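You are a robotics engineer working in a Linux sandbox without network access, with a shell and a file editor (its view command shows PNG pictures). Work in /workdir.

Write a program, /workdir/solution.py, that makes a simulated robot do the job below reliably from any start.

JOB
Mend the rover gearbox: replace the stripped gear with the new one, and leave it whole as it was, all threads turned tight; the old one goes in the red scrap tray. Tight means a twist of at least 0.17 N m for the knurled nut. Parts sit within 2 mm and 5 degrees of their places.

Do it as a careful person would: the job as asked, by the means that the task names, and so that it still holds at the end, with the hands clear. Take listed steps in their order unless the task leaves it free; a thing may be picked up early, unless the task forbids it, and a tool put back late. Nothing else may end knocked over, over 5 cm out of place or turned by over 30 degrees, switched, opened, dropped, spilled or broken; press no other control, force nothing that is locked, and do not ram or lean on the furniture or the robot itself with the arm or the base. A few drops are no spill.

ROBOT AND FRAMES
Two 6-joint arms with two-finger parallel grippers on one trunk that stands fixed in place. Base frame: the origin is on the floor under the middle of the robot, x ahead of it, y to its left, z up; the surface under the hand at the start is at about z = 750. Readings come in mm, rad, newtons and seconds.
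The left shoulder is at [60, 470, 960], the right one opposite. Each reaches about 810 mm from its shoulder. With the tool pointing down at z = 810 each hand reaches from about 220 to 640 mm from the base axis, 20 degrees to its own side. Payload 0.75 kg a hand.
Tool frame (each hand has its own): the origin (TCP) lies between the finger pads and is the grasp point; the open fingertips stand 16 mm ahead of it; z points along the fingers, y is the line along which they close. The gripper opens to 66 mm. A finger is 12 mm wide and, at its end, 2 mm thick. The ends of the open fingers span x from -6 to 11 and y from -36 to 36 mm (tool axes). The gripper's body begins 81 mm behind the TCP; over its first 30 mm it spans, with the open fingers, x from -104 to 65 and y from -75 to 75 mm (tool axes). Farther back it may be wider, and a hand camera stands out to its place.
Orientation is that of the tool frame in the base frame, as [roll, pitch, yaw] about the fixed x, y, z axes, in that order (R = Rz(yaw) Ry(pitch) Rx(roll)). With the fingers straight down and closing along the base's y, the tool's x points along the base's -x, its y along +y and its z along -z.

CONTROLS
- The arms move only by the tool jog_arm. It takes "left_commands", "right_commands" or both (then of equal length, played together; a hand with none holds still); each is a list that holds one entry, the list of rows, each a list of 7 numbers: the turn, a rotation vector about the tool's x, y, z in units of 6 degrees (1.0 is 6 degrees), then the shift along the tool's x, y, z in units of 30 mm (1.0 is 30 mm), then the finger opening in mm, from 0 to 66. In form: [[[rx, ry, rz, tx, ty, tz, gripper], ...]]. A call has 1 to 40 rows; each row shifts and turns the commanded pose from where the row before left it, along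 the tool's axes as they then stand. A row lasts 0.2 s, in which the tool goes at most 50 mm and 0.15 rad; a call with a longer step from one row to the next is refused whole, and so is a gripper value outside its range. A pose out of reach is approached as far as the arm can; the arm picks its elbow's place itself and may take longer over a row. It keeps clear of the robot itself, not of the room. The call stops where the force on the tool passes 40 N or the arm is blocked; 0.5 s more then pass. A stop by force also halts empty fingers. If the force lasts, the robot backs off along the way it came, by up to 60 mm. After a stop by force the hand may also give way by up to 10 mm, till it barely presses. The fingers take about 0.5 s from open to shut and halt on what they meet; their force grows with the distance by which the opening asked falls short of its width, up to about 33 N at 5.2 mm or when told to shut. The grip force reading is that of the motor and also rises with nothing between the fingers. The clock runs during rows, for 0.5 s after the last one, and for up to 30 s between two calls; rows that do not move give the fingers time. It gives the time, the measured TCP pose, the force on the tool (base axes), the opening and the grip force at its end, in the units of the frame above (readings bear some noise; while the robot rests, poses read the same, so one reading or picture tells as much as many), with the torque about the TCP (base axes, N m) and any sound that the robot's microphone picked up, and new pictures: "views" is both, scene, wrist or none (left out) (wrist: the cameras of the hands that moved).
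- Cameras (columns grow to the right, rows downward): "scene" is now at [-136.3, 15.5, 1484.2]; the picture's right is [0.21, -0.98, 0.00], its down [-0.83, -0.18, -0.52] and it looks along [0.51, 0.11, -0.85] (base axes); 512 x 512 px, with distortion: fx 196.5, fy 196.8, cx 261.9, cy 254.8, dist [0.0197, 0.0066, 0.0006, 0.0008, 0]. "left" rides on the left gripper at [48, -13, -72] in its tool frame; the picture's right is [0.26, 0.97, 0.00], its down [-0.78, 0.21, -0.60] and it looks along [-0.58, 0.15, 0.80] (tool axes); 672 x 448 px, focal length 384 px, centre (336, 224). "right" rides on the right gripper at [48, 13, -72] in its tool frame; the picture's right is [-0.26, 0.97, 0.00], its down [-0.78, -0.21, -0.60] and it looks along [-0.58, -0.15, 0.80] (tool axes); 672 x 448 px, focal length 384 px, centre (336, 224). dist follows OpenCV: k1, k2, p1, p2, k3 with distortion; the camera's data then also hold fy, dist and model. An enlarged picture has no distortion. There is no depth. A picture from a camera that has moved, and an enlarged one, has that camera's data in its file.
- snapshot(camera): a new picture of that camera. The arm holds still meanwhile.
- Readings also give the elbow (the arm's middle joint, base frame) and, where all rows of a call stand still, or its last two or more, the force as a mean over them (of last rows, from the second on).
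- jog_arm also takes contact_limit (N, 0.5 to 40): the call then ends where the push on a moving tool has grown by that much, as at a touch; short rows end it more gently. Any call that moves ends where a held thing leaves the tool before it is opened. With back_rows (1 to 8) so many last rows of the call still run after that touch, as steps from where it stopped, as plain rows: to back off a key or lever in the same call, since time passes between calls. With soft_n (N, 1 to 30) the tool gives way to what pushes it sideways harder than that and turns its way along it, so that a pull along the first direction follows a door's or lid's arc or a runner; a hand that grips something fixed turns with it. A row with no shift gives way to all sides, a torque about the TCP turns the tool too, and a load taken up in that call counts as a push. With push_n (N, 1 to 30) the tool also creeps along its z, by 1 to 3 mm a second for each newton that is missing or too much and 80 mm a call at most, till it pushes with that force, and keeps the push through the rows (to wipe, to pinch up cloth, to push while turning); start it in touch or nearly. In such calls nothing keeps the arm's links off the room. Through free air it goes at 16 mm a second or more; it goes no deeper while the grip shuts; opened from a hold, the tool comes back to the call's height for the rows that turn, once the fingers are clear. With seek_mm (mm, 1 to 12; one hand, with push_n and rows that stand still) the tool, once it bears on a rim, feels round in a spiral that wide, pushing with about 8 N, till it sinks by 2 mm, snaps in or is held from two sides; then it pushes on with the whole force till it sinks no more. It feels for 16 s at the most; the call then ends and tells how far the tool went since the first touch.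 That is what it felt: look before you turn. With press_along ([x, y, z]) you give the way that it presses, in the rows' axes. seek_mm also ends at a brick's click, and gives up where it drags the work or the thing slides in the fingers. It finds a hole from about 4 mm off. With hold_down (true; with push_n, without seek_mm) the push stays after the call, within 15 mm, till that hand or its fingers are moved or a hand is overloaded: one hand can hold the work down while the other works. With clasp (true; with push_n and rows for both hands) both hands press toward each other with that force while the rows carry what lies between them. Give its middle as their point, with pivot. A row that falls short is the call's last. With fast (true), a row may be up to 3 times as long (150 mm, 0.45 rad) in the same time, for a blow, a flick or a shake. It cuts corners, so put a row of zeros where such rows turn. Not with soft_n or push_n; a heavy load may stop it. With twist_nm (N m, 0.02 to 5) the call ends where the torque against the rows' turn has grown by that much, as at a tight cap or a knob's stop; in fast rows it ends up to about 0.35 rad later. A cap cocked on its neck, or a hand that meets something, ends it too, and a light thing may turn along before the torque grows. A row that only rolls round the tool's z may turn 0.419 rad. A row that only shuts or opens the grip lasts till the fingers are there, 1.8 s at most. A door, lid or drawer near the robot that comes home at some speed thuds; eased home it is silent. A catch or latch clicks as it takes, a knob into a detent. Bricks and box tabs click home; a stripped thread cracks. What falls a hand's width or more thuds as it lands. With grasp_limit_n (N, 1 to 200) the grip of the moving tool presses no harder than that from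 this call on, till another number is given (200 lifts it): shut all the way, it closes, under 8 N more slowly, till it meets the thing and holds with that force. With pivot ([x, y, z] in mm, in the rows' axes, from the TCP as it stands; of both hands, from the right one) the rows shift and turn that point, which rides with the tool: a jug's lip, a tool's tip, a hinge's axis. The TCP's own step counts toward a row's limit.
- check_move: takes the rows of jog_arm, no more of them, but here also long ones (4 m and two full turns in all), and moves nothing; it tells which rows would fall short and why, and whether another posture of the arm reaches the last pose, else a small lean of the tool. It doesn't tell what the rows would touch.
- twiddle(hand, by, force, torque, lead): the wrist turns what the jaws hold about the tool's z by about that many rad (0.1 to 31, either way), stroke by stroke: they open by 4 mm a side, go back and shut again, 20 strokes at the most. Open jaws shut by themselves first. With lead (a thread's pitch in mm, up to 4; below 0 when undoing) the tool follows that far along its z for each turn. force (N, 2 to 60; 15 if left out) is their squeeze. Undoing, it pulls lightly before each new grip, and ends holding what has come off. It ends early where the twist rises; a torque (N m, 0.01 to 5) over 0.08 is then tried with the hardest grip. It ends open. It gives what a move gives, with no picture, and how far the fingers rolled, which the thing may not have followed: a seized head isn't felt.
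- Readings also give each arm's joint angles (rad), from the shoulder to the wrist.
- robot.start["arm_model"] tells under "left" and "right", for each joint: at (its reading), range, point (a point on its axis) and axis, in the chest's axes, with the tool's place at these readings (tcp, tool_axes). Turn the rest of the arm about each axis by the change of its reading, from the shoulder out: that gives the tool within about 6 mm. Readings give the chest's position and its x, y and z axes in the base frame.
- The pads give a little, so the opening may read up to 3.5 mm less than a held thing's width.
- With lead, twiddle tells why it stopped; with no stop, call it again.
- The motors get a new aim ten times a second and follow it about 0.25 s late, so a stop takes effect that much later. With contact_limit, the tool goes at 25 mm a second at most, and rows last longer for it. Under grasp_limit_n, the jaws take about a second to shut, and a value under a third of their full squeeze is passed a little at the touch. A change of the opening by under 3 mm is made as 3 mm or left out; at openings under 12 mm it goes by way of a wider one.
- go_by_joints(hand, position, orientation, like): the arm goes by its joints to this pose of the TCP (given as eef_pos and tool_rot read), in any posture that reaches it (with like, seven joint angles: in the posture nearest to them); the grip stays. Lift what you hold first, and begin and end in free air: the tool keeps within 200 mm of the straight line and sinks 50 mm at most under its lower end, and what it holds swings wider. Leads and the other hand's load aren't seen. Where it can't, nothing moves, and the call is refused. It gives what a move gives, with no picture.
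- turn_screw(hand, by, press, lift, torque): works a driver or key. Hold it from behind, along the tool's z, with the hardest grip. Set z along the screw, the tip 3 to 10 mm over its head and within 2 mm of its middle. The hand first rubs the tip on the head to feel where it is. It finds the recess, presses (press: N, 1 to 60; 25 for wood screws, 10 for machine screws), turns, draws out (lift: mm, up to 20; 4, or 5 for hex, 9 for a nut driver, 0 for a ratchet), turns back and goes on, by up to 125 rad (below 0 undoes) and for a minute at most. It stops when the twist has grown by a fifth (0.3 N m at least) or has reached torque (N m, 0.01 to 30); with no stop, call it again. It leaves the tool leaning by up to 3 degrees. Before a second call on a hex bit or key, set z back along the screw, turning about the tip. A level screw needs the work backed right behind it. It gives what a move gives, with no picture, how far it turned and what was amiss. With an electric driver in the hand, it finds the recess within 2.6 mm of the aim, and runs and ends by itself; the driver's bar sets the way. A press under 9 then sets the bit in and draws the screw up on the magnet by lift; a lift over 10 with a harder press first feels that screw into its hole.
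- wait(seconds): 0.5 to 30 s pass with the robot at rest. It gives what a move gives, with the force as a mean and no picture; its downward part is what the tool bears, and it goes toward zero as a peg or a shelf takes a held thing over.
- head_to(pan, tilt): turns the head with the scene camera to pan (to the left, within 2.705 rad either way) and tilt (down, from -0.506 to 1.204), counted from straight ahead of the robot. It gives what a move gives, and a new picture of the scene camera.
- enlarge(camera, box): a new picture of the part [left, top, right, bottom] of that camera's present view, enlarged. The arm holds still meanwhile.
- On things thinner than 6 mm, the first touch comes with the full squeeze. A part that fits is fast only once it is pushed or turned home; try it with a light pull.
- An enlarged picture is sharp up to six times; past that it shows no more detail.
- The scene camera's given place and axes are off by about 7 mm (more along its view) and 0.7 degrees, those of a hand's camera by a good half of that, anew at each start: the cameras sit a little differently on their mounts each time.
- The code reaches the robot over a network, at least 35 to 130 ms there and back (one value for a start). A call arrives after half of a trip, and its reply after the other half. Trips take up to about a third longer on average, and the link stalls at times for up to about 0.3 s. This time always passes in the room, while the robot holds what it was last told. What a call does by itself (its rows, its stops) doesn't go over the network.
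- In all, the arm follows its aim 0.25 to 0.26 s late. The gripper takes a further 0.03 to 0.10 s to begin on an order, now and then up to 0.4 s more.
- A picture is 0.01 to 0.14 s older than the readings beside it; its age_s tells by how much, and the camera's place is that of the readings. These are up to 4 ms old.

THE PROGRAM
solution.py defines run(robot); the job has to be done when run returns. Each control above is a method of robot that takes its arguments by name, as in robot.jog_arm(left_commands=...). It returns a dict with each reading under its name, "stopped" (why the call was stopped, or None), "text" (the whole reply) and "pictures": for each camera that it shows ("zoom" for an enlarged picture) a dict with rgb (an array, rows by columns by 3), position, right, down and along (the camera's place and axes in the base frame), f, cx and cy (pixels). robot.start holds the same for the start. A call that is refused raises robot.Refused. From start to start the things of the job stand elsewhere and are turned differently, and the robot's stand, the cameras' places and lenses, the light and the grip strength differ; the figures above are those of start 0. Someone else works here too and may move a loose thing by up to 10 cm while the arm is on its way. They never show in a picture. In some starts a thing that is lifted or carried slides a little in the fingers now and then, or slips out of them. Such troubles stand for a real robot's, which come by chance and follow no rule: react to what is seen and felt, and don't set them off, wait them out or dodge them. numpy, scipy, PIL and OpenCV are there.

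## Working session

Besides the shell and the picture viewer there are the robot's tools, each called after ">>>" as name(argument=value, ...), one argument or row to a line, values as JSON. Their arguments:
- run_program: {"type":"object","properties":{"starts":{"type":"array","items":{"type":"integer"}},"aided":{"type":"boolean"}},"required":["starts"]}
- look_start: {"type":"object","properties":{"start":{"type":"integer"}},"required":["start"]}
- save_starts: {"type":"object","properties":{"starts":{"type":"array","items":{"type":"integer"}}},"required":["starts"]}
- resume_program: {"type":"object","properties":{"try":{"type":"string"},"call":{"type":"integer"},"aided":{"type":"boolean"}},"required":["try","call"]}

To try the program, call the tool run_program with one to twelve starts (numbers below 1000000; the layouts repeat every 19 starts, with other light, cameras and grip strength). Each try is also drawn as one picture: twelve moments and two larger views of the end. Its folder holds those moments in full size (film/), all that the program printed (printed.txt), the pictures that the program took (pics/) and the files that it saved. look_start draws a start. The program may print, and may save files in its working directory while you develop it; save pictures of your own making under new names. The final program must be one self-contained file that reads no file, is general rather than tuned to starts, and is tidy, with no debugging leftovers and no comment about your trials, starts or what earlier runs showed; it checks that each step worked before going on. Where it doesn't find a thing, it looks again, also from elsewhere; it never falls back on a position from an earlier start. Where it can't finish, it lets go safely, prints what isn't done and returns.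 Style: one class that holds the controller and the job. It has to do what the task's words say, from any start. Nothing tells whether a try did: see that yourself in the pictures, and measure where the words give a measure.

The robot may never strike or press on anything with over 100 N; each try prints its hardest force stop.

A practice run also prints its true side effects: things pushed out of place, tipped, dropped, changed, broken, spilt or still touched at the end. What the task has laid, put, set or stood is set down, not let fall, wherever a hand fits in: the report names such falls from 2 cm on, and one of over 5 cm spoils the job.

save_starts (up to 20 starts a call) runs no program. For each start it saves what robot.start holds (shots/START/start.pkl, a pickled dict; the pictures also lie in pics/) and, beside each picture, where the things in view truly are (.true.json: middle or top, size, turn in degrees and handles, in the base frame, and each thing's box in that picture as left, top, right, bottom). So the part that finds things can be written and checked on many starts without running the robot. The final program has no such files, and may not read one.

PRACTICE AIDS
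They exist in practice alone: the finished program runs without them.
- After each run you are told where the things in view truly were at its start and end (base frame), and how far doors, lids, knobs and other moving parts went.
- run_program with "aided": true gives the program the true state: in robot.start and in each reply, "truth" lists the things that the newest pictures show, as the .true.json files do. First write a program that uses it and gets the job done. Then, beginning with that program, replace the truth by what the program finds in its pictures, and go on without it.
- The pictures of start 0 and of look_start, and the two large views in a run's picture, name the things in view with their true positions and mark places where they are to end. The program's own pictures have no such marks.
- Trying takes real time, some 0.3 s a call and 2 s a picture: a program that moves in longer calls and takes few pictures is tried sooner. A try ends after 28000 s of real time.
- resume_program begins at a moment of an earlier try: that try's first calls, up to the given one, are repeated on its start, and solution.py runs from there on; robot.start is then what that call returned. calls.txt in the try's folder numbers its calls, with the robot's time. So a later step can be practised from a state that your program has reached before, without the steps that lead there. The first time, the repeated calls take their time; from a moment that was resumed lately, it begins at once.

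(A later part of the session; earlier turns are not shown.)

```bash
cd /workdir && cat src/e_job.py
```

```text
    # -------------------------------------------------------------------------------------- looking

    def overview(self, points):
        """An enlarged picture from the head that takes in these points."""
        pixels = project(self.head, apply(inverse(self.base @ self.head.camera), points))
        middle, half = (pixels.min(0) + pixels.max(0)) / 2, np.ptp(pixels, axis=0).max() / 2
        box = np.clip(np.r_[middle - half, middle + half], 0, 511)
        view = view_of(self.call("enlarge", camera="scene", box=[int(edge) for edge in box])["pictures"]["zoom"])
        view.camera = self.base @ view.camera
        return view

    def survey(self):
        """The table round the gearbox as the head sees it, with the empty hands out of the way."""
        for arm in self.arms:
            if not arm.held:
                self.park(arm)
        return self.overview(SURVEY_AREA)

    def look(self, arm):
        """Take a picture with a hand, and learn from it how the hand holds its part and where the hand is."""
        picture = self.call("snapshot", camera=arm.name)["pictures"][arm.name]
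        view = view_of(picture, moved_solids(inverse(arm.mount), [hull(piece) for piece in finger_corners(self.gap(arm))], 1.0))
        if arm.held:
            self.measure_hold(arm, view)
            view.screens += moved_solids(inverse(arm.mount) @ arm.held.in_hand, arm.held.shape.solids, 2.0)
        view.anchored = self.anchor(arm, view)
        view.camera = self.tool(arm) @ arm.mount
        return view

    def measure_hold(self, arm, view):
        """A held part can slide along the pads and turn about the line between them."""
        part = arm.held
        expected, pads = inverse(arm.mount) @ part.in_hand, inverse(part.in_hand) @ frame(place=(part.shape.pad, 0, PAD_Z))
        for scale in (1, 4):
            doubt = spread((0.008, 0.03 * scale, 0.01), (1.5 * scale, 0.5, 1.5 * scale))
            doubt = moved_doubt(pads, doubt) + spread((0, 0, 0.06 * (part.shape is GEAR)), 0)
            fit = best_fit(view, part.shape, expected, doubt, tries=20 * scale)
            if fit.share > 0.36:
                part.in_hand = arm.mount @ fit.pose
                return True
        return False

    def fit_near(self, view, thing, place, doubt, wide=False):
        """Fit a thing near a place; the result's pose is in the gearbox's frame."""
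        form, expected, starts = thing.shape, inverse(view.camera) @ place, None
        view = SimpleNamespace(**vars(view))
        view.screens = view.screens + moved_solids(inverse(view.camera), self.gearbox(thing).solids, 0.3)
        if wide and form is not NUT and form is not GEAR:
            starts = search_slab(view, form, expected, doubt)
        fit = best_fit(view, form, expected, doubt, starts, 24 if wide or form is GEAR else 8)
        fit.pose, fit.good = view.camera @ fit.pose, fit.share > 0.35 and fit.support > 0.15 * len(form.edges)
        return fit

    def spot(self, view, thing):
        """Look for a loose thing in a picture, first where it was, and note its pose if it shows."""
        form, fits = thing.shape, []
        turn = 0.02 if form is NUT else 0.1
        if thing.state == "loose":
            fits = [self.fit_near(view, thing, thing.pose, spread((0.008, 0.008, turn), (4, 4, 3)), True)]
        if not any(fit.good for fit in fits):
            middle = view.camera[:2, 3] if view.camera[2, 3] < 500 else (-40, 40)
            if form is NUT or form is GEAR:
                places, doubt = bores(view, form, 0, middle, 350), spread((0.008, 0.008, turn), (2, 2, 4))
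            else:
                turns = np.arange(0, form.period - 1, np.pi)
                places = [place @ upright(0, 0, 0, yaw) for place in patches(view, form, 0, middle, 400)[:3] for yaw in turns]
                doubt = spread((0.008, 0.008, 0.12), (12, 12, 6))
            others = [other.pose for other in self.things if other is not thing and other.state == "loose"]
            places = [place for place in places if all(np.linalg.norm((place - other)[:2, 3]) > 18 for other in others)]
            fits = [self.fit_near(view, thing, place, doubt, True) for place in places]
        fits = [fit for fit in fits if fit.good]
        if fits:
            pose = max(fits, key=lambda fit: fit.merit).pose
            thing.state, thing.pose = "loose", upright(*pose[:3, 3], yaw_of(pose))
        return bool(fits)

    def find(self, thing):
        """Look for a loose thing with the head, and then with the hands all round the gearbox."""
        if self.spot(self.survey(), thing):
            return
        for x, y, yaw in ((30, 130, -1.2), (10, -130, 1.2), (-130, 120, -1.0), (-130, -150, 1.0), (-60, 260, -0.5), (-60, -230, 0.3)):
            pose = pointing_down((x, y, 215), yaw)
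            for arm in sorted(self.arms, key=lambda each: -each.side * y):
                if len(arm.sights) > 1 and not any(each.held for each in self.arms if each is not arm) and self.within_lean(arm, pose, 0.4):
                    self.make_way(arm)
                    self.travel(arm, pose)
                    if self.spot(self.look(arm), thing):
                        return
                    break
        raise RuntimeError(f"the {thing.name} was not found")

    # ------------------------------------------------------------------------------------- planning

    def obstacles(self, part, place):
        """What a hand has to keep clear of when it holds a part at a place off the gearbox."""
        top = 114 if any(nut.state == "seated" for nut in self.nuts) else 112 if self.cover.state == "seated" else 107
        leaflet = np.array([[-0.98, 0, 0.2, 0.98 * max(104, place[0, 3] + 70)]])
        solids = [HOUSING.solids[0], block(28, 84, 0, top), leaflet] + moved_solids(self.base, [PLATFORM])
        for thing in self.things:
            if thing.state == "loose" and thing is not part:
                solids += moved_solids(thing.pose, TRAY_WALLS if thing is self.tray else thing.shape.solids)
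        return solids

    def stance(self, arm, part, place, in_hand, room=4.0):
        """The best tool pose that has the part at this place, or None if there is none with so much room."""
        form, bearing = part.shape, self.toward(arm, place[:3, 3])
        poses = [place @ upright(0, 0, 0, yaw) @ inverse(in_hand) for yaw in np.arange(0, 6.2, form.period)]
        seated = place[2, 3] > 40
        outward = 3 * np.array([np.cos(bearing), np.sin(bearing), 0]) + UP * (form.entry + 6 if seated else 12)
        hand, solids, best = hand_points(self.opening(form)), self.obstacles(part, place), None
        for pose in sorted(poses, key=lambda each: abs(wrapped(yaw_of(each) - bearing))):
            if self.joints_for(arm, shifted(pose, outward)) is not None:
                clearance = np.inf if seated else distance_to(apply(pose, hand), solids).min()
                if clearance > room:
                    best, room = pose, clearance + 1
                if clearance > 14:
                    break
        return best

    def opening(self, form):
        return min(OPEN, form.width + 20)

    def plan(self, part, goal=None):
        """The arm and the most upright hold with which a part can be taken, and then put at the goal."""
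        places = [part.pose] + ([] if goal is None else [goal])
        for lean in np.arange(0, 0.56, 0.025):
            for arm in self.arms:
                for turn in (-np.pi / 2 * arm.side, np.pi / 2 * arm.side) if part is self.cover else (0,):
                    in_hand = holding(part.shape, lean, turn)
                    if len(arm.sights) > 1 and all(self.stance(arm, part, place, in_hand) is not None for place in places):
                        return arm, in_hand
        return None, None

    def free_spot(self, view, arm, part, in_hand, keep_clear=()):
        """The nearest place of bare table where the hand can set a part down."""
        room, places = elbow_room(view, (-40, 50), 340, 4.0)
        for pose, form in [(thing.pose, thing.shape) for thing in self.things if thing.state == "loose" and thing is not part] + list(keep_clear):
            room = np.minimum(room, distance_to(places.reshape(-1, 3), moved_solids(pose, form.solids)).reshape(room.shape) - 10)
        if part is self.cover:
            room = cv2.erode(room, np.ones((1, 35)), borderValue=0) - 4
        places, room = places[::3, ::3].reshape(-1, 3), room[::3, ::3].ravel()
        cost = np.hypot(places[:, 0] + 90, places[:, 1] - 150 * arm.side) + 15 * np.maximum(0, 52 - room)
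        for k in np.argsort(cost):
            if room[k] > 32 and places[k, 0] < 60:
                place = upright(*places[k])
                if self.stance(arm, part, place, in_hand, 10) is not None:
                    return place
        raise RuntimeError(f"there is no room on the table for the {part.name}")

    # ------------------------------------------------------------------------------------- handling

    def refresh(self, view, part):
        """Measure the pose of a part that is about to be taken."""
        if part.state == "loose":
            seen = self.spot(view, part)
        else:
            fit = self.fit_near(view, part, part.pose, spread((0.005, 0.005, 0.1 if part.shape is GEAR else 0.005), 1.0))
            seen = fit.good
            if seen:
                part.pose = upright(*fit.pose[:3, 3], yaw_of(fit.pose))
        if not seen:
            part.state = "lost"
            raise LookupError(f"the {part.name} is not where it was")

    def reach_for(self, arm, part, in_hand):
        """Bring the open fingers round a part, looking again on the way."""
        self.make_way(arm)
        arm.grip = self.opening(part.shape)
        for height in (45, 10, 0):
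            before, grasp = part.pose, self.stance(arm, part, part.pose, in_hand, 2)
            if grasp is None:
                raise LookupError(f"the {part.name} cannot be taken as planned")
            if height > 10:
                self.travel(arm, shifted(grasp, UP * height))
            else:
                self.approach(arm, shifted(grasp, UP * height), 0.5 + 0.2 * height)
            if height:
                self.refresh(self.look(arm), part)
            if np.linalg.norm((part.pose - before)[:2, 3]) > 14:
                raise LookupError(f"the {part.name} has been moved")
        return grasp

    def take(self, arm, part, in_hand):
        grasp = self.reach_for(arm, part, in_hand)
        self.jog(arm, self.grip_rows(arm, 0))
        if abs(self.gap(arm) - part.shape.width + 1) > 4:
            self.jog(arm, self.grip_rows(arm, self.opening(part.shape)))
            self.move(arm, shifted(grasp, UP * 50))
            raise LookupError(f"the fingers missed the {part.name}")
        rise = part.shape.entry + 8 if part.state == "seated" else 20
        arm.held, part.in_hand, part.state = part, inverse(self.tool(arm)) @ part.pose, "held"
        part.in_hand[1, 3] -= apply(part.in_hand, (0, 0, part.shape.grip))[1]
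        self.lift(arm, rise)
        self.look(arm)

    def let_go(self, arm, state):
        """Ease off the push, open the fingers and rise clear of the part."""
        part, tool = arm.held, self.tool(arm)
        pose = tool @ part.in_hand
        arm.held, part.state, part.pose = None, state, upright(*pose[:3, 3], yaw_of(pose))
        self.jog(arm, self.rows_to(arm, self.joints(arm)) + self.grip_rows(arm, self.opening(part.shape), 3))
        self.lift(arm, 35, 15)

    def set_down(self, arm, place):
        part = arm.held
        pose = self.stance(arm, part, place, part.in_hand, 0)
        if pose is None:
            raise RuntimeError(f"the {part.name} cannot be set down")
        self.travel(arm, shifted(pose, UP * 40))
        self.look(arm)
        pose = self.stance(arm, part, place, part.in_hand, 0)
        self.approach(arm, shifted(pose, UP * 10), 3)
        self.lower(arm, pose, 12)
        self.let_go(arm, "loose")
        self.refresh(self.look(arm), part)

    def put_in(self, arm):
        """Lower the held cover or gear over its pins until it sits."""
        part = arm.held
        for turn in (0, 1, -1, 1.5, 0, 1, -1):
            seat = part.seat @ upright(0, 0, 0, turn * TOOTH / 3 * (part is not self.cover))
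            pose = self.line_up(arm, seat)
            if self.lower(arm, pose) < 1.8:
                self.let_go(arm, "seated")
                return
            self.lift(arm, pose[2, 3] + part.shape.entry + 10 - self.tool(arm)[2, 3])
        raise RuntimeError(f"the {part.name} does not go in")

    def line_up(self, arm, seat):
        """Bring the held part just above its pins, and return the tool pose that would seat it."""
        part = arm.held
        for height in (25, 5, 4):
            pose = self.stance(arm, part, seat, part.in_hand)
            if pose is None:
                raise LookupError(f"the {part.name} has turned in the fingers")
            above = shifted(pose, UP * (part.shape.entry + height))
            self.travel(arm, above) if height > 5 else self.approach(arm, above, 0.4 if height < 5 else 1.5)
            if height > 4:
                self.look(arm)
        return pose

    def unscrew(self, arm, nut):
        """Undo a nut in strokes, and end with it in the hand."""
        nut.state = "turning"
        for _ in range(5):
            self.reach_over_nut(arm, nut)
            for _ in range(max(1, int(np.ceil((NUT_FREE_Z - nut.pose[2, 3]) / STROKE_LEAD)))):
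                self.wind_back(arm, nut, STROKE)
                self.jog(arm, self.grip_rows(arm, 0) + self.roll_rows(arm, -STROKE))
                nut.pose = upright(*nut.seat[:2, 3], min(NUT_FREE_Z, nut.pose[2, 3] + STROKE_LEAD))
            arm.held, nut.in_hand = nut, inverse(self.tool(arm)) @ nut.pose
            if self.lift(arm, 12, 4) > 6:
                nut.state = "held"
                self.lift(arm, 15)
                self.jog(arm, self.roll_rows(arm, 0))
                self.look(arm)
                return
            arm.held = None
            self.jog(arm, self.rows_to(arm, self.joints(arm)) + self.grip_rows(arm, 40) + self.roll_rows(arm, 0))
        raise RuntimeError(f"the {nut.name} does not come off")

    def over_nut(self, arm, nut):
        """The tool pose with the fingers round a nut on its stud, and their tips clear of the cover."""
        place = nut.pose[:3, 3] + UP * np.clip(NUT_Z + 1.5 - nut.pose[2, 3], 0, 1.5)
        return upright(*place, self.toward(arm, place)) @ inverse(holding(NUT, 0))

    def reach_over_nut(self, arm, nut):
        """Centre the open fingers on a nut that is on its stud, a little high because the arm sags once the wrist turns."""
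        self.make_way(arm)
        arm.grip, arm.drift = 40.0, np.zeros(3)
        if np.linalg.norm((self.tool(arm) - nut.pose)[:2, 3]) > 10:
            self.travel(arm, shifted(self.over_nut(arm, nut), UP * 35))
            self.refresh(self.look(arm), nut)
        self.approach(arm, shifted(self.over_nut(arm, nut), UP * 6), 1.7)
        self.refresh(self.look(arm), nut)
        self.approach(arm, shifted(self.over_nut(arm, nut), UP * 3), 0.8)

    def wind_back(self, arm, nut, roll):
        """Turn the open fingers round a nut. That loosens the other joints, so the hand can be steered meanwhile."""
        self.jog(arm, self.grip_rows(arm, 35, 1) + self.nudge_rows(arm, -0.7 * arm.drift) + self.roll_rows(arm, roll))
        pads = [apply(pose, (0, 0, PAD_Z)) for pose in (self.tool(arm), self.over_nut(arm, nut))]
        arm.drift = np.clip(pads[0] - pads[1], -3, 3)

    def nut_arm(self, nut):
        """The arm that stands most upright over a nut's stud."""
        def lean(arm):
            pose = upright(*nut.seat[:3, 3], self.toward(arm, nut.seat[:3, 3])) @ upright(0, 0, 8) @ inverse(holding(NUT, 0))
            if len(arm.sights) < 2 or not self.within_lean(arm, pose, 0.3):
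                return np.inf
            return round(tilt_of(arm.base @ forward(arm.chain, self.true_joints(arm, self.reaching(arm, pose)))[0]), 3)
        return min(self.arms, key=lean)
```

```bash
cd /workdir && cat dev/hook.py dev/e4.py dev/e5.py mk.sh dev/lg.sh dev/ed.py
```

```text
# ======== development hooks ========
import pickle, os, time, traceback
np.set_printoptions(suppress=True, linewidth=200)
def log(*a):
    with open('log.txt', 'a') as f: print(*a, file=f)
_best_fit = best_fit
FITS = []
def best_fit(view, part, expected, doubt, *a, **k):
    f = _best_fit(view, part, expected, doubt, *a, **k); FITS.append((f, f.pose, expected, doubt)); del FITS[:-20]
    return f
def r1(x, n=1): return np.round(x, n).tolist()
class Dev(GearboxRepair):
    ncall = 0
    def call(self, control, **a):
        self.ncall += 1
        r = GearboxRepair.call(self, control, **a)
        with open('trace.txt', 'a') as f:
            f.write(f"--- {self.ncall} {control} " + str({k: (len(v[0]) if 'commands' in k else v) for k, v in a.items()}) + '\n' + r['text'] + '\n')
        if r.get('stopped'): log(self.ncall, control, 'STOPPED', r['stopped'])
        if any('out of reach' in k for k in r): log(self.ncall, 'OUT OF REACH')
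        if r.get('pictures'):
            st = {k: v for k, v in self.__dict__.items() if k not in ('robot', 'head')}
            pickle.dump(dict(reply=r, state=st), open(f'v{self.ncall:04d}.pkl', 'wb'))
        return r
    def jog(self, arm, rows, **o):
        try: return GearboxRepair.jog(self, arm, rows, **o)
        finally:
            if arm.sights: self.say(arm, f'  jog{len(rows)}')
    def anchor(self, arm, view):
        t = self.tool(arm)[:3, 3]; ok = GearboxRepair.anchor(self, arm, view); fit, pose, exp, doubt = FITS[-1]
        d = twist_of(inverse(pose) @ exp)
        log(self.ncall, ' sight', arm.name[0], 'OK' if ok else '--', round(fit.support), round(fit.share, 2), r1(np.degrees(d[:3]), 2), r1(apply(motion(d), t) - t), 'maha', round(float(d @ np.linalg.solve(doubt, d)), 1))
        return ok
    def measure_hold(self, arm, view):
        p = arm.held; b = p.in_hand; ok = GearboxRepair.measure_hold(self, arm, view); fit = FITS[-1][0]; g = (0, 0, p.shape.grip)
        log(self.ncall, ' hold', p.name, 'OK' if ok else 'FAILED', round(fit.support), round(fit.share, 2), 'grip point', r1(apply(p.in_hand, g), 2), 'moved', r1(apply(p.in_hand, g) - apply(b, g), 2), 'tilt', r1(np.degrees(p.in_hand[:2, 2])), 'turned', r1(np.degrees(rotation_vector(p.in_hand @ inverse(b)))))
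        self.truth(p)
        return ok
    def fit_near(self, view, thing, place, doubt, wide=False):
        f = GearboxRepair.fit_near(self, view, thing, place, doubt, wide)
        log(self.ncall, ' fit', thing.name, 'OK' if f.good else '--', round(f.support), round(f.share, 2), r1(f.pose[:3, 3]), 'yaw', r1(np.degrees(yaw_of(f.pose))), 'tilt', r1(np.degrees(f.pose[:2, 2])), 'from', r1(place[:3, 3]))
        if f.good: self.truth(thing)
        return f
    def say(self, arm, tag=''):
        t = self.tool(arm); n = arm.name; g = arm.base @ forward(arm.chain, self.true_joints(arm, arm.goal))[0]
        log(self.ncall, tag, n[0], r1(t[:3, 3]), 'miss', r1(t[:3, 3] - g[:3, 3]), r1(np.degrees(rotation_vector(t @ inverse(g)))), 'tilt', r1(np.degrees(t[:2, 2])), 'yaw', round(np.degrees(yaw_of(t)), 1), 'gap', self.gap(arm), 'F', self.now[n + '_ft_force'], self.now[n + '_wrist_torque'][2], 'lag', r1(arm.lag), 't', self.now['t'])
    def check(self, tag):
        log('CHECK', tag, 'call', self.ncall, 't', self.now['t']); print('CHECK', tag, self.ncall)
        pickle.dump({k: v for k, v in self.__dict__.items() if k not in ('robot',)}, open(f'ck_{tag}.pkl', 'wb'))
    def load(self, path):
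        self.__dict__.update(pickle.load(open('/workdir/runs/' + path, 'rb')))
        for t in self.things: t.shape = dict(nut=NUT, cover=COVER, gear=GEAR, tray=TRAY)[t.name.split()[-1]]
    def truth(self, thing):
        T = self.now.get('truth') or []; T = T['things'] if isinstance(T, dict) else T
        name = {'old gear': 'stripped gear', 'cover': 'gearbox cover'}.get(thing.name, 'knurled nut' if thing.shape is NUT else thing.name)
        c = np.round(inverse(self.base)[:2, 3] / 50 - (.4, .9)) * 50 + (20, 45)
        o = [(r1(np.array(t['centre']) - (*c, 750 + thing.shape.height / 2)), t.get('yaw'), t.get('tilt')) for t in T if t['name'] == name]
        if o: log('      truth', o)
def traced(name):
    inner = getattr(GearboxRepair, name)
    def f(self, *a, **k):
        log('##', self.ncall, name, [getattr(x, 'name', None) or (r1(x[:3, 3]) if getattr(x, 'shape', 0) == (4, 4) else '') for x in a]); t = time.process_time()
        try: r = inner(self, *a, **k)
        except Exception as e: log('## raised', name, repr(e)); raise
        if name == 'plan': log('##   ->', r[0] and (r[0].name, r1(np.degrees(tilt_of(r[1])))), round(time.process_time() - t, 1), 's')
        if name in ('free_spot',): log('##   ->', r1(r[:3, 3]), round(time.process_time() - t, 1), 's')
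        if name in ('lower', 'approach', 'lift'): log('##   ->', name, r)
        return r
    setattr(Dev, name, f)
for _n in 'take set_down put_in unscrew screw_on tighten find plan free_spot lower approach lift let_go get_bearings'.split():
    if hasattr(GearboxRepair, _n): traced(_n)
def which(robot):
    import glob
    for f in glob.glob('/workdir/shots/*/start.pkl'):
        if np.allclose(pickle.load(open(f, 'rb'))['left_joint angles'], robot.start['left_joint angles'], atol=.004): return int(f.split('/')[-2])
def nut_at(j, arm, nut):
    j.look(arm); p = j.tool(arm) @ nut.in_hand; log('   nut at', r1(p[:3, 3], 2), 'tilt', r1(np.degrees(p[:2, 2]))); return p
def screw_on(j, arm, strip=False):
    nut = arm.held; log('## screw_on', nut.name)
    def aim():
        pose = nut.seat @ inverse(nut.in_hand)
        pose = nut.seat @ upright(0, 0, 6, j.toward(arm, nut.seat[:3, 3]) + 2.8 - yaw_of(pose)) @ inverse(nut.in_hand)
        got = arm.base @ forward(arm.chain, j.true_joints(arm, j.reaching(arm, shifted(pose, UP * 6))))[0]
        return shifted(got, nut.seat[:3, 3] + UP * 6 - (got @ nut.in_hand)[:3, 3])
    j.travel(arm, shifted(aim(), UP * 25)); j.look(arm)
    j.approach(arm, shifted(aim(), UP * 6), 1.5); j.look(arm)
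    pose = aim(); j.approach(arm, shifted(pose, UP * 5), .4)
    j.check('over_' + nut.name[0])
    j.lower(arm, pose, 2); nut_at(j, arm, nut)
    for roll in (-2, -1, 0): j.jog(arm, j.roll_rows(arm, roll, .25))
    nut_at(j, arm, nut)
    for roll in (1, 2, STROKE): j.jog(arm, j.roll_rows(arm, roll, .25))
    p = nut_at(j, arm, nut); nut.pose = upright(*nut.seat[:2, 3], p[2, 3]); arm.held = None; nut.state = 'turning'; arm.drift = np.zeros(3)
    j.check('started_' + nut.name[0])
    for k in range(10):
        j.wind_back(arm, nut, 0)
        f = j.fit_near(j.look(arm), nut, nut.pose, spread(.02, 1.5))
        if not f.good: raise RuntimeError('nut gone')
        nut.pose = upright(*f.pose[:3, 3])
        j.jog(arm, j.roll_rows(arm, -STROKE))
        if f.pose[2, 3] > NUT_Z + 1.6:
            j.jog(arm, j.grip_rows(arm, 0) + j.roll_rows(arm, STROKE)); nut.pose = shifted(nut.pose, -UP * .9)
            continue
        j.check('near_' + nut.name[0])
        j.jog(arm, j.grip_rows(arm, 0), grasp_limit_n=8); j.jog(arm, j.grip_rows(arm, 0, 3))
        for roll in np.linspace(-STROKE, STROKE, 13)[1:]:
            j.jog(arm, j.roll_rows(arm, roll))
            if j.twist(arm) > .15: break
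        if j.twist(arm) > .15: break
        nut.pose = shifted(nut.pose, -UP * .9)
    j.look(arm); j.truth(nut)
    j.jog(arm, j.grip_rows(arm, 35, 1) + j.roll_rows(arm, -1), grasp_limit_n=200); j.jog(arm, j.grip_rows(arm, 0)); j.check('snug_' + nut.name[0])
    for k in range(40):
        j.jog(arm, j.roll_rows(arm, -1 + .03 * (k + 1))); log('      roll', round(j.roll_of(arm, j.joints(arm)), 3), 'cmd', round(-1 + .03 * (k + 1), 3), 'twist', j.twist(arm))
        if k % 4 == 3: j.call('snapshot', camera=arm.name); j.truth(nut)
        if j.twist(arm) > .35 and not strip: break
    j.look(arm); j.truth(nut)
    j.jog(arm, j.grip_rows(arm, 40, 2)); j.lift(arm, 30); nut.state = 'seated'
def again(j, part, step):
    for k in range(4):
        try:
            if part.state == 'lost': j.find(part)
            return step()
        except LookupError as e:
            log('RETRY', e)
            if any(a.held for a in j.arms): raise
    raise RuntimeError('too many')
def run(robot):
    j = Dev(robot); L, R = j.arms; start = which(robot); log('start', start, os.getcwd())
    try:
        for a in j.arms: j.measure_mount(a)
        for a in j.arms: j.park(a)
        j.find_gearbox()
        for a in j.arms[::-1]: j.get_bearings(a)
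        if start in (2, 7):
            for nut in j.nuts[::-1 if start == 2 else 1]:
                a = j.nut_arm(nut); j.unscrew(a, nut); j.check('held_' + nut.name[0]); screw_on(j, a, nut is j.nuts[0])
            return
        j.find(j.tray); j.find(j.new_gear); j.check('found')
        for nut in j.nuts:
            a = j.nut_arm(nut); v = j.survey()
            ca, ch = j.plan(j.cover); keep = [(j.free_spot(v, ca, j.cover, ch) @ upright(0, 0), COVER)]
            spot = j.free_spot(v, a, nut, holding(NUT, 0), keep)
            j.unscrew(a, nut); j.set_down(a, spot); j.check('off_' + nut.name[0])
        v = j.survey(); a, h = j.plan(j.cover); spot = j.free_spot(v, a, j.cover, h)
        j.take(a, j.cover, h); j.set_down(a, spot); j.check('open')
        j.find(j.tray); goal = shifted(j.tray.pose, UP * TRAY_FLOOR)
        a, h = j.plan(j.old_gear, goal); j.take(a, j.old_gear, h)
        j.new_gear.seat = upright(0, AXLE_Y, GEAR_Z, yaw_of(j.old_gear.pose))
        j.set_down(a, goal); j.check('scrapped')
        j.make_way(L)
        for p, yaw in (((-10, 60, 160), -1.4), ((-50, 0, 150), -.3), ((-10, 5, 140), -.8)): j.travel(L, pointing_down(p, yaw)); j.look(L)
        def step():
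            a, h = j.plan(j.new_gear, j.new_gear.seat); j.take(a, j.new_gear, h); j.check('gear_held'); j.put_in(a); j.refresh(j.look(a), j.new_gear)
        again(j, j.new_gear, step); j.check('gear')
        def step():
            a, h = j.plan(j.cover, j.cover.seat); j.take(a, j.cover, h); j.check('cover_held'); j.put_in(a); j.refresh(j.look(a), j.cover)
        again(j, j.cover, step); j.check('closed')
        for nut in j.nuts:
            a = j.nut_arm(nut)
            again(j, nut, lambda: j.take(a, nut, holding(NUT, 0))); j.check('held_' + nut.name[0]); screw_on(j, a); j.check('on_' + nut.name[0])
        j.survey()
    except Exception: log(traceback.format_exc()); print(traceback.format_exc()[-300:])
def resync(j, arm):
    n = arm.name
    r = j.call('go_by_joints', hand=n, position=j.now[n + '_eef_pos'], orientation=j.now[n + '_tool_rot'], like=j.now[n + '_joint angles'])
def run(robot):
    j = Dev.__new__(Dev); j.robot = robot; j.load('014_start3/ck_gear_held.pkl'); j.now.update({k: v for k, v in robot.start.items() if k != 'pictures'}); L, R = j.arms
    a, part = L, j.new_gear; GEAR.entry = 23.5
    try:
        for k, (off, seek) in enumerate([((0, 0), 3), ((1.2, 0), 3), ((0, -1.5), 5), ((-1.5, 1.5), 5), ((0, 0), 0), ((1, 1), 0)]):
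            pose = j.line_up(a, shifted(part.seat, (*off, 0))); log('TRIAL', off, seek)
            if seek:
                r = j.call('jog_arm', left_commands=[j.grip_rows(a, 0, 3)], push_n=8, seek_mm=seek); log(r['text'].split('head pan')[1]); j.say(a, 'seek')
                log('  above', j.tool(a)[2, 3] - pose[2, 3]); j.take_up_command(a)
                j.call('snapshot', camera='left'); j.truth(part)
                j.jog(a, j.grip_rows(a, 0, 1))
            else:
                j.move(a, shifted(pose, UP * 20), step=3)
                for i in range(6):
                    r0 = j.roll_of(a, a.goal); j.jog(a, j.roll_rows(a, r0 + .4) + j.roll_rows(a, r0 - .4) + j.roll_rows(a, r0))
                    if j.tool(a)[2, 3] - pose[2, 3] < 21.5: break
                j.lower(a, pose, 3, 5)
            j.lift(a, pose[2, 3] + 40 - j.tool(a)[2, 3])
        pose = j.line_up(a, part.seat)
        r = j.call('jog_arm', left_commands=[j.grip_rows(a, 0, 3)], push_n=8, seek_mm=4); log(r['text'].split('head pan')[1]); j.say(a, 'seek'); j.take_up_command(a)
        j.let_go(a, 'seated'); j.refresh(j.look(a), part); j.check('gear')
        a, h = j.plan(j.cover, j.cover.seat); j.take(a, j.cover, h); j.check('cover_held'); part = j.cover
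        for k, (off, seek) in enumerate([((0, 0), 0), ((0, 0), 4), ((1, 1), 4), ((0, 0), 0)]):
            pose = j.line_up(a, shifted(part.seat, (*off, 0))); log('TRIAL', off, seek)
            if seek:
                r = j.call('jog_arm', **{a.name + '_commands': [j.grip_rows(a, 0, 3)]}, push_n=8, seek_mm=seek); log(r['text'].split('head pan')[1]); j.say(a, 'seek')
                log('  above', j.tool(a)[2, 3] - pose[2, 3]); j.take_up_command(a)
            else: j.lower(a, pose, 3, 5)
            j.call('snapshot', camera='left'); j.truth(part)
            j.lift(a, pose[2, 3] + 40 - j.tool(a)[2, 3])
    except Exception: log(traceback.format_exc()); print(traceback.format_exc()[-300:])
#!/bin/bash
cd /workdir; if [ -n "$1" ]; then cat src/[a-z]_*.py dev/hook.py $1 > solution.py; else cat src/[a-z]_*.py > solution.py; fi; python3 -c "import ast;ast.parse(open('solution.py').read())"
#!/bin/bash
# lg.sh run from to : compact log
sed -n "/$2/,/$3/p" /workdir/runs/$1/log.txt | sed 's/ lag \[.*//; s/\] \[[-0-9., ]*\] tilt/] tilt/; s/, /,/g; s/  */ /g; s/ tilt \[[-0-9.,]*\] from.*//' | grep -v "^## .* approach\|-> approach\|^## .* lift" | cut -c1-150
def sub(path, old, new):
    path='/workdir/src/'+path; s=open(path).read(); assert s.count(old)==1,(path,old,s.count(old)); open(path,'w').write(s.replace(old,new))
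def swap(path, start, end, new):
    path='/workdir/src/'+path; s=open(path).read(); a=s.index(start); b=s.index(end,a+1) if end else len(s); open(path,'w').write(s[:a]+new+s[b:])
```

```bash
cd /workdir && cat runs/015_start3/log.txt | cut -c1-260 | grep -v "^## .* approach\|-> approach" | head -120
```

```text
159   jog10 l [-1.5, -17.7, 159.2] miss [-3.0, 3.7, -3.1] [0.6, 0.4, 0.6] tilt [0.1, 0.2] yaw -52.1 gap 13.9 F [-1.6, 3.1, 0.3] 0.07 lag [-3.6, 4.4, -7.5] t 294.3
160  hold new gear OK 40 0.51 grip point [2.2, -0.4, 9.65] moved [0.07, -0.02, -0.19] tilt [-0.6, 0.3] turned [0.1, -0.0, 0.0]
      truth [([-2.0, -18.0, 119.5], -120.0, 0)]
160  sight l -- 29 0.61 [-0.0, -0.04, -0.27] [-0.4, -0.3, 1.3] maha 2.6
161   jog6 l [0.5, -20.0, 141.5] miss [-1.0, 1.4, -0.7] [0.3, 0.3, 0.5] tilt [0.3, 0.0] yaw -52.1 gap 13.9 F [0.0, -0.5, 0.8] 0.01 lag [-3.6, 4.4, -7.5] t 296.3
162   jog6 l [1.0, -21.1, 141.9] miss [-0.5, 0.3, -0.3] [0.1, 0.3, 0.6] tilt [0.3, -0.2] yaw -52.0 gap 13.9 F [-0.6, -0.3, 0.9] 0.02 lag [-2.6, 2.9, -6.8] t 298.1
163  hold new gear OK 41 0.52 grip point [2.3, -0.46, 9.48] moved [0.1, -0.06, -0.17] tilt [-0.6, 0.4] turned [0.1, -0.0, 0.1]
      truth [([1.0, -21.0, 101.5], -120.0, 0)]
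163  sight l -- 24 0.53 [0.1, -0.01, -0.24] [-0.0, 0.5, 1.1] maha 3.6
164   jog6 l [1.6, -20.3, 141.5] miss [-0.0, 1.2, 0.5] [0.1, 0.1, 0.4] tilt [0.6, -0.1] yaw -52.1 gap 13.8 F [-0.2, -0.9, 0.1] 0.01 lag [-2.6, 2.9, -6.5] t 300.1
165   jog6 l [1.1, -22.4, 141.2] miss [-0.5, -0.9, 0.2] [0.2, -0.0, 0.1] tilt [0.7, -0.0] yaw -52.4 gap 13.8 F [1.0, -0.4, 1.3] 0.01 lag [-2.6, 1.7, -6.9] t 301.8
166   jog6 l [0.6, -22.4, 140.3] miss [-1.1, -0.9, -0.7] [0.2, 0.1, 0.2] tilt [0.6, -0.0] yaw -52.3 gap 13.8 F [0.6, -0.9, 0.8] -0.01 lag [-2.1, 2.6, -7.1] t 303.6
167   jog6 l [2.3, -21.9, 141.8] miss [0.6, -0.4, 0.8] [0.1, 0.2, 0.3] tilt [0.4, -0.2] yaw -52.2 gap 13.8 F [0.1, -0.3, 1.3] 0.02 lag [-1.0, 3.5, -6.4] t 305.3
168   jog6 l [1.8, -21.1, 141.3] miss [0.1, 0.4, 0.3] [0.0, 0.1, 0.3] tilt [0.6, -0.2] yaw -52.2 gap 13.8 F [0.2, -0.5, 0.6] 0.02 lag [-1.6, 3.9, -7.2] t 307.0
TRIAL (0, 0) 3
169 jog_arm STOPPED stopped in row 3 (left hand): it sank and bears again, or is held from two sides; the commanded pose is now the measured one
, tilt: [0.002, 0.951]
stopped in row 3 (left hand): it sank and bears again, or is held from two sides; the commanded pose is now the measured one
169 seek l [-0.8, -19.2, 117.0] miss [-2.5, 2.3, -24.0] [-0.9, -0.8, 0.2] tilt [1.5, -1.1] yaw -52.3 gap 13.8 F [-1.2, 0.4, -0.6] 0.0 lag [-1.7, 3.5, -7.5] t 315.1
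  above 3.4511612886744416
      truth [([0.0, -19.0, 77.5], -120.0, 2)]
171   jog1 l [-0.8, -19.2, 117.0] miss [0.0, 0.0, 0.0] [0.0, 0.0, 0.0] tilt [1.5, -1.1] yaw -52.3 gap 13.8 F [0.1, 0.9, -1.5] -0.02 lag [-1.7, 3.5, -7.5] t 315.9
## 171 lift ['left', '']
172   jog7 l [-2.4, -17.9, 150.3] miss [-4.6, 4.5, -19.8] [1.8, 1.7, 0.1] tilt [1.1, -0.8] yaw -52.2 gap 13.8 F [0.3, -0.5, -2.1] -0.05 lag [-1.7, 3.5, -7.5] t 317.9
##   -> lift 33.309536792421795
173   jog1 l [-2.6, -18.6, 157.3] miss [-5.5, 2.9, -4.7] [0.2, 0.5, 0.3] tilt [0.2, -0.1] yaw -52.1 gap 13.8 F [-4.2, 3.3, -1.1] 0.04 lag [-1.7, 3.5, -7.5] t 318.6
174  hold new gear OK 38 0.49 grip point [1.76, -0.35, 9.75] moved [-0.55, 0.12, 0.27] tilt [-0.0, 0.2] turned [-0.2, -0.6, -0.3]
      truth [([-3.0, -18.0, 117.5], -120.0, 1)]
174  sight l -- 29 0.6 [0.07, -0.05, -0.17] [0.5, 0.7, 1.1] maha 2.9
175   jog6 l [0.3, -20.4, 142.5] miss [-2.2, 0.8, 0.3] [-0.2, -0.1, 0.4] tilt [0.3, -0.1] yaw -52.4 gap 13.8 F [0.0, -0.3, 1.5] 0.03 lag [-1.7, 3.5, -7.5] t 320.6
176   jog6 l [1.2, -21.8, 141.8] miss [-1.3, -0.6, -0.4] [-0.3, 0.1, 0.3] tilt [0.0, -0.2] yaw -52.5 gap 13.8 F [1.3, -0.8, 1.2] 0.05 lag [0.5, 2.6, -7.8] t 322.4
177  hold new gear OK 39 0.5 grip point [1.74, -0.36, 9.82] moved [-0.02, -0.02, 0.08] tilt [-0.1, 0.1] turned [-0.1, 0.0, -0.0]
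      truth [([2.0, -21.0, 101.5], -120.0, 1)]
177  sight l -- 24 0.54 [0.07, -0.09, -0.04] [0.7, 0.6, -0.1] maha 0.9
178   jog6 l [2.0, -22.1, 141.5] miss [-0.5, -0.9, 0.2] [-0.1, 0.1, 0.2] tilt [0.0, -0.0] yaw -52.6 gap 13.8 F [-0.1, -0.6, 1.5] 0.03 lag [0.5, 2.6, -7.3] t 324.3
179   jog6 l [2.5, -21.0, 140.7] miss [-0.0, 0.2, -0.6] [-0.2, 0.0, 0.2] tilt [0.1, -0.1] yaw -52.6 gap 13.8 F [0.6, -1.1, 0.8] 0.02 lag [1.0, 3.5, -7.5] t 326.1
TRIAL (1.2, 0) 3
180 jog_arm STOPPED stopped in row 3 (left hand): it sank and bears again, or is held from two sides; the commanded pose is now the measured one
, tilt: [0.002, 0.951]
stopped in row 3 (left hand): it sank and bears again, or is held from two sides; the commanded pose is now the measured one
180 seek l [-0.5, -19.4, 117.1] miss [-3.0, 1.8, -24.2] [-1.1, -1.0, 0.1] tilt [1.1, -1.1] yaw -52.7 gap 13.8 F [-1.0, 0.1, -0.6] 0.0 lag [1.0, 3.5, -6.9] t 334.4
  above 3.3084631614160713
      truth [([0.0, -19.0, 77.5], -120.0, 1)]
182   jog1 l [-0.5, -19.4, 117.1] miss [0.0, 0.0, 0.0] [0.0, 0.0, 0.0] tilt [1.1, -1.1] yaw -52.7 gap 13.8 F [0.1, 0.3, -0.3] 0.01 lag [1.0, 3.5, -6.9] t 335.2
## 182 lift ['left', '']
183   jog7 l [-0.9, -18.6, 150.8] miss [-3.5, 4.0, -19.6] [1.5, 1.5, 0.1] tilt [0.9, -1.0] yaw -52.6 gap 13.8 F [-0.2, -0.8, -2.6] -0.02 lag [1.0, 3.5, -6.9] t 337.1
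##   -> lift 33.64869008852918
184   jog1 l [-0.7, -19.0, 157.5] miss [-2.0, 3.6, -4.8] [0.2, 0.4, 0.3] tilt [-0.2, 0.3] yaw -52.5 gap 13.8 F [-5.1, 4.2, -0.6] -0.05 lag [1.0, 3.5, -6.9] t 337.9
185  hold new gear OK 42 0.54 grip point [1.82, -0.39, 9.44] moved [0.08, -0.03, -0.38] tilt [-0.9, 0.1] turned [-0.0, 0.8, -0.1]
      truth [([-1.0, -19.0, 118.5], -120.0, 1)]
185  sight l -- 29 0.62 [-0.09, -0.16, -0.21] [0.3, -0.3, 2.0] maha 3.0
186   jog6 l [1.8, -22.2, 142.5] miss [0.5, 0.4, 0.5] [-0.2, -0.0, 0.4] tilt [0.6, -0.8] yaw -52.6 gap 13.8 F [0.6, -1.4, 0.8] 0.05 lag [1.0, 3.5, -6.9] t 339.9
187  hold new gear OK 43 0.56 grip point [1.86, -0.39, 9.39] moved [0.03, -0.0, -0.05] tilt [-0.9, 0.1] turned [-0.0, 0.0, -0.0]
      truth [([2.0, -22.0, 102.5], -120.0, 1)]
187  sight l -- 25 0.6 [0.1, -0.05, -0.19] [0.1, 0.6, 0.9] maha 2.7
188   jog6 l [1.7, -22.1, 140.8] miss [0.3, 0.5, -0.1] [-0.2, -0.0, 0.4] tilt [0.6, -0.8] yaw -52.6 gap 13.8 F [-0.5, 0.9, 1.4] 0.02 lag [1.0, 3.5, -7.4] t 341.9
189   jog6 l [1.7, -22.2, 141.3] miss [0.4, 0.4, 0.4] [0.0, 0.2, 0.4] tilt [0.4, -0.6] yaw -52.6 gap 13.8 F [0.2, -0.6, 1.5] 0.0 lag [0.6, 3.0, -7.3] t 343.6
190   jog6 l [1.8, -22.6, 142.0] miss [0.5, 0.0, 1.1] [-0.3, -0.0, 0.4] tilt [0.6, -0.9] yaw -52.5 gap 13.8 F [0.0, 0.0, 1.0] 0.06 lag [0.2, 2.6, -7.7] t 345.4
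191   jog6 l [1.2, -22.5, 140.8] miss [-0.1, 0.1, -0.1] [-0.3, 0.1, 0.4] tilt [0.5, -1.0] yaw -52.5 gap 13.8 F [0.4, -0.3, 0.5] 0.02 lag [-0.3, 2.6, -8.8] t 347.2
TRIAL (0, -1.5) 5
192 jog_arm STOPPED stopped in row 3 (left hand): it sank and bears again, or is held from two sides; the commanded pose is now the measured one
, tilt: [0.002, 0.951]
stopped in row 3 (left hand): it sank and bears again, or is held from two sides; the commanded pose is now the measured one
192 seek l [-0.2, -19.1, 117.7] miss [-1.6, 3.6, -23.3] [-0.9, -1.0, 0.4] tilt [1.6, -1.5] yaw -52.5 gap 13.8 F [-0.9, 0.2, -0.7] -0.01 lag [-0.3, 2.6, -8.7] t 355.2
  above 4.233820368040128
      truth [([0.0, -19.0, 77.5], -120.0, 1)]
194   jog1 l [-0.4, -18.9, 116.6] miss [-0.1, 0.1, -1.1] [0.1, 0.1, -0.0] tilt [1.6, -1.4] yaw -52.5 gap 13.8 F [-1.0, 1.2, -0.3] -0.04 lag [-0.3, 2.6, -8.7] t 356.1
## 194 lift ['left', '']
195   jog7 l [-0.7, -19.0, 147.7] miss [-3.5, 3.1, -22.3] [1.7, 1.7, 0.0] tilt [1.1, -1.1] yaw -52.4 gap 13.8 F [-0.6, -0.7, -2.4] -0.05 lag [-0.3, 2.6, -8.7] t 358.0
##   -> lift 31.12389642413075
196   jog1 l [-3.0, -17.8, 155.8] miss [-2.8, 1.9, -6.1] [0.3, 0.4, 0.5] tilt [0.2, -0.3] yaw -52.4 gap 13.8 F [-3.6, 3.9, 0.2] 0.03 lag [-0.3, 2.6, -8.7] t 358.8
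197  hold new gear OK 42 0.53 grip point [1.75, -0.38, 9.4] moved [-0.1, 0.01, 0.0] tilt [-1.8, 0.1] turned [0.0, 0.9, 0.1]
      truth [([-3.0, -17.0, 115.5], -120.0, 1)]
197  sight l -- 27 0.55 [0.12, -0.07, -0.18] [0.4, 0.8, 0.7] maha 3.0
198   jog6 l [-0.8, -20.4, 140.5] miss [-0.4, -0.9, -1.5] [-0.2, 0.0, 0.5] tilt [1.2, -1.6] yaw -52.4 gap 13.8 F [0.1, -0.7, 0.8] 0.02 lag [-0.3, 2.6, -8.7] t 360.9
199  hold new gear OK 43 0.54 grip point [1.75, -0.4, 9.39] moved [-0.0, -0.02, -0.0] tilt [-1.8, 0.1] turned [0.0, 0.0, 0.0]
      truth [([-1.0, -21.0, 100.5], -120.0, 0)]
199  sight l -- 25 0.56 [-0.01, -0.03, -0.22] [-0.2, -0.3, 1.0] maha 1.8
200   jog6 l [-0.6, -20.2, 141.0] miss [-0.3, -0.8, 0.0] [-0.2, -0.1, 0.4] tilt [1.3, -1.6] yaw -52.4 gap 13.8 F [-0.4, -0.6, 1.1] 0.06 lag [-0.3, 2.6, -7.2] t 362.8
201   jog6 l [-0.5, -20.4, 140.6] miss [-0.2, -0.9, -0.4] [-0.1, 0.1, 0.4] tilt [1.2, -1.4] yaw -52.4 gap 13.8 F [0.4, -0.6, 1.3] 0.02 lag [0.0, 3.4, -7.2] t 364.6
202   jog6 l [0.2, -19.1, 140.7] miss [0.6, 0.3, -0.3] [-0.2, -0.0, 0.4] tilt [1.2, -1.6] yaw -52.4 gap 13.8 F [0.1, -0.8, 1.2] 0.02 lag [0.2, 4.3, -6.9] t 366.3
203   jog6 l [-0.3, -18.5, 141.1] miss [0.0, 0.9, 0.2] [-0.1, 0.1, 0.4] tilt [1.2, -1.5] yaw -52.4 gap 13.8 F [-0.1, -0.1, 1.3] 0.01 lag [-0.4, 4.0, -6.6] t 368.1
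204   jog6 l [0.4, -19.9, 140.9] miss [0.7, -0.4, -0.1] [-0.2, 0.2, 0.4] tilt [1.1, -1.6] yaw -52.4 gap 13.8 F [0.1, -0.2, 1.7] 0.03 lag [-0.4, 3.0, -6.8] t 369.8
TRIAL (-1.5, 1.5) 5
, tilt: [0.002, 0.951]
205 seek l [-1.8, -18.8, 116.8] miss [-1.5, 0.7, -24.1] [-2.1, -1.7, 0.9] tilt [3.0, -3.5] yaw -51.9 gap 13.8 F [13.1, -10.7, 5.9] -0.05 lag [-1.1, 3.5, -6.7] t 388.6
  above 3.3568788120752657
      truth [([0.0, -19.0, 77.5], -120.0, 2)]
207   jog1 l [-1.3, -18.8, 116.8] miss [0.5, -0.0, 0.0] [-0.0, -0.2, -0.0] tilt [3.1, -3.5] yaw -52.0 gap 13.8 F [12.1, -10.6, 5.7] -0.03 lag [-1.1, 3.5, -6.7] t 389.4
## 207 lift ['left', '']
208   jog7 l [-5.7, -14.2, 128.9] miss [-7.6, 7.9, -41.2] [3.2, 2.7, 0.7] tilt [1.8, -1.6] yaw -51.3 gap 13.9 F [13.6, -11.6, -19.4] 0.06 lag [-1.1, 3.5, -6.7] t 391.3
##   -> lift 12.090672170607036
209 jog_arm STOPPED stopped in row 1 (left hand): the held thing left the tool; the commanded pose is now the measured one
209   jog1 l [-14.9, -13.3, 144.8] miss [0.0, 0.0, 0.0] [0.0, 0.0, 0.0] tilt [-1.4, 1.5] yaw -52.6 gap 0.0 F [0.4, 0.0, -0.9] 0.0 lag [-1.1, 3.5, -6.7] t 392.6
Traceback (most recent call last):
  File "solution.py", line 1176, in run
    pose = j.line_up(a, shifted(part.seat, (*off, 0))); log('TRIAL', off, seek)
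  File "solution.py", line 1040, in line_up
    self.travel(arm, above) if height > 5 else self.approach(arm, above, 0.4 if height < 5 else 1.5)
    ~~~~~~~~~~~^^^^^^^^^^^^
  File "solution.py", line 639, in travel
    if self.move(arm, *way, pose):
       ~~~~~~~~~^^^^^^^^^^^^^^^^^
  File "solution.py", line 624, in move
    return self.jog(arm, [row for pose in poses for row in self.rows_to(arm, self.reaching(arm, pose), step)])
           ~~~~~~~~^^^^^^^^^^^^^^^^^^^^^^^^^^^^^^^^^^^^^^^^^^^^^^^^^^^^^^^^^^^^^^^^^^^^^^^^^^^^^^^^^^^^^^^^^^^
  File "solution.py", line 1122, in jog
    try: return GearboxRepair.jog(self, arm, rows, **o)
                ~~~~~~~~~~~~~~~~~^^^^^^^^^^^^^^^^^^^^^^
  File "solution.py", line 615, in jog
    self.lose(arm)
    ~~~~~~~~~^^^^^
  File "solution.py", line 621, in lose
    raise LookupError(f"the {part.name} slipped from the fingers")
LookupError: the new gear slipped from the fingers
```

```bash
cd /workdir && ls runs/014_start3 | grep -v '^v0' ; ls runs/014_start3/film; grep -n "CHECK" runs/014_start*/log.txt; tail -30 runs/015_start3/trace.txt | cut -c1-300
```

```text
calls.txt
ck_found.pkl
ck_gear_held.pkl
ck_off_l.pkl
ck_off_r.pkl
ck_open.pkl
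ck_scrapped.pkl
film
film.png
log.txt
pics
printed.txt
solution.py
trace.txt
00_0s.png
01_20s.png
02_38s.png
03_71s.png
04_96s.png
05_121s.png
06_146s.png
07_185s.png
08_222s.png
09_277s.png
10_325s.png
11_396s.png
runs/014_start17/log.txt:28:CHECK found call 17 t 24.6
runs/014_start17/log.txt:99:CHECK off_l call 55 t 115.6
runs/014_start17/log.txt:174:CHECK off_r call 97 t 215.3
runs/014_start17/log.txt:228:CHECK open call 122 t 254.9
runs/014_start2/log.txt:73:CHECK held_r call 53 t 121.1
runs/014_start2/log.txt:92:CHECK over_r call 62 t 139.0
runs/014_start3/log.txt:28:CHECK found call 17 t 24.7
runs/014_start3/log.txt:100:CHECK off_l call 56 t 114.0
runs/014_start3/log.txt:171:CHECK off_r call 94 t 202.7
runs/014_start3/log.txt:223:CHECK open call 117 t 232.1
runs/014_start3/log.txt:274:CHECK scrapped call 138 t 263.9
runs/014_start3/log.txt:311:CHECK gear_held call 158 t 291.7
runs/014_start7/log.txt:51:CHECK held_l call 39 t 93.6
runs/014_start7/log.txt:70:CHECK over_l call 48 t 111.2
runs/014_start7/log.txt:93:CHECK started_l call 59 t 122.7
runs/014_start7/log.txt:123:CHECK near_l call 78 t 166.0
runs/014_start7/log.txt:143:CHECK near_l call 95 t 185.8
runs/014_start7/log.txt:157:CHECK snug_l call 107 t 200.2
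runs/014_start7/log.txt:293:CHECK held_r call 184 t 305.3
runs/014_start7/log.txt:311:CHECK over_r call 192 t 321.7
runs/014_start7/log.txt:334:CHECK started_r call 203 t 333.1
runs/014_start7/log.txt:364:CHECK near_r call 222 t 376.7
runs/014_start7/log.txt:384:CHECK near_r call 239 t 396.5
runs/014_start7/log.txt:404:CHECK near_r call 256 t 417.2
runs/014_start7/log.txt:416:CHECK snug_r call 266 t 430.8
right_grasp_force: 0.1
right_joint angles: [0.194, -0.428, 0.0, 2.189, 0.021, 1.377, 0.185]
right_elbow: [-8.8, -484.0, 1257.9]
left joints allow a turn about the tool's z of: [2.967, -2.967]
chest position: [0.4, -0.4, 960.0]
chest axes: [[1.0, 0.0, -0.0006], [0.0, 1.0, 0.0003], [0.0006, -0.0003, 1.0]]
head pan, tilt: [0.002, 0.951]
--- 209 jog_arm {'left_commands': 1}
t: 392.6
left_eef_pos: [403.2, 78.5, 894.7]
left_tool_rot: [-3.126, -0.011, 2.25]
left_ft_force: [0.4, 0.0, -0.9]
left_wrist_torque: [-0.05, 0.01, 0.0]
left_finger_gap: 0.0
left_grasp_force: 25.2
left_joint angles: [0.845, 0.658, 0.0, 1.136, 0.016, 1.36, -0.051]
left_elbow: [213.0, 298.1, 1161.0]
right_eef_pos: [280.3, -422.8, 1001.4]
right_tool_rot: [3.121, 0.0, -3.136]
right_ft_force: [-0.1, -0.4, 0.7]
right_wrist_torque: [-0.03, -0.03, 0.01]
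right_finger_gap: 65.5
right_grasp_force: 0.1
right_joint angles: [0.194, -0.428, 0.0, 2.189, 0.021, 1.377, 0.185]
right_elbow: [-8.8, -484.0, 1257.9]
left joints allow a turn about the tool's z of: [2.967, -2.967]
chest position: [-0.1, -0.0, 960.0]
chest axes: [[1.0, 0.0, 0.0], [0.0, 1.0, 0.0], [0.0, 0.0, 1.0]]
head pan, tilt: [0.002, 0.951]
stopped in row 1 (left hand): the held thing left the tool; the commanded pose is now the measured one
```

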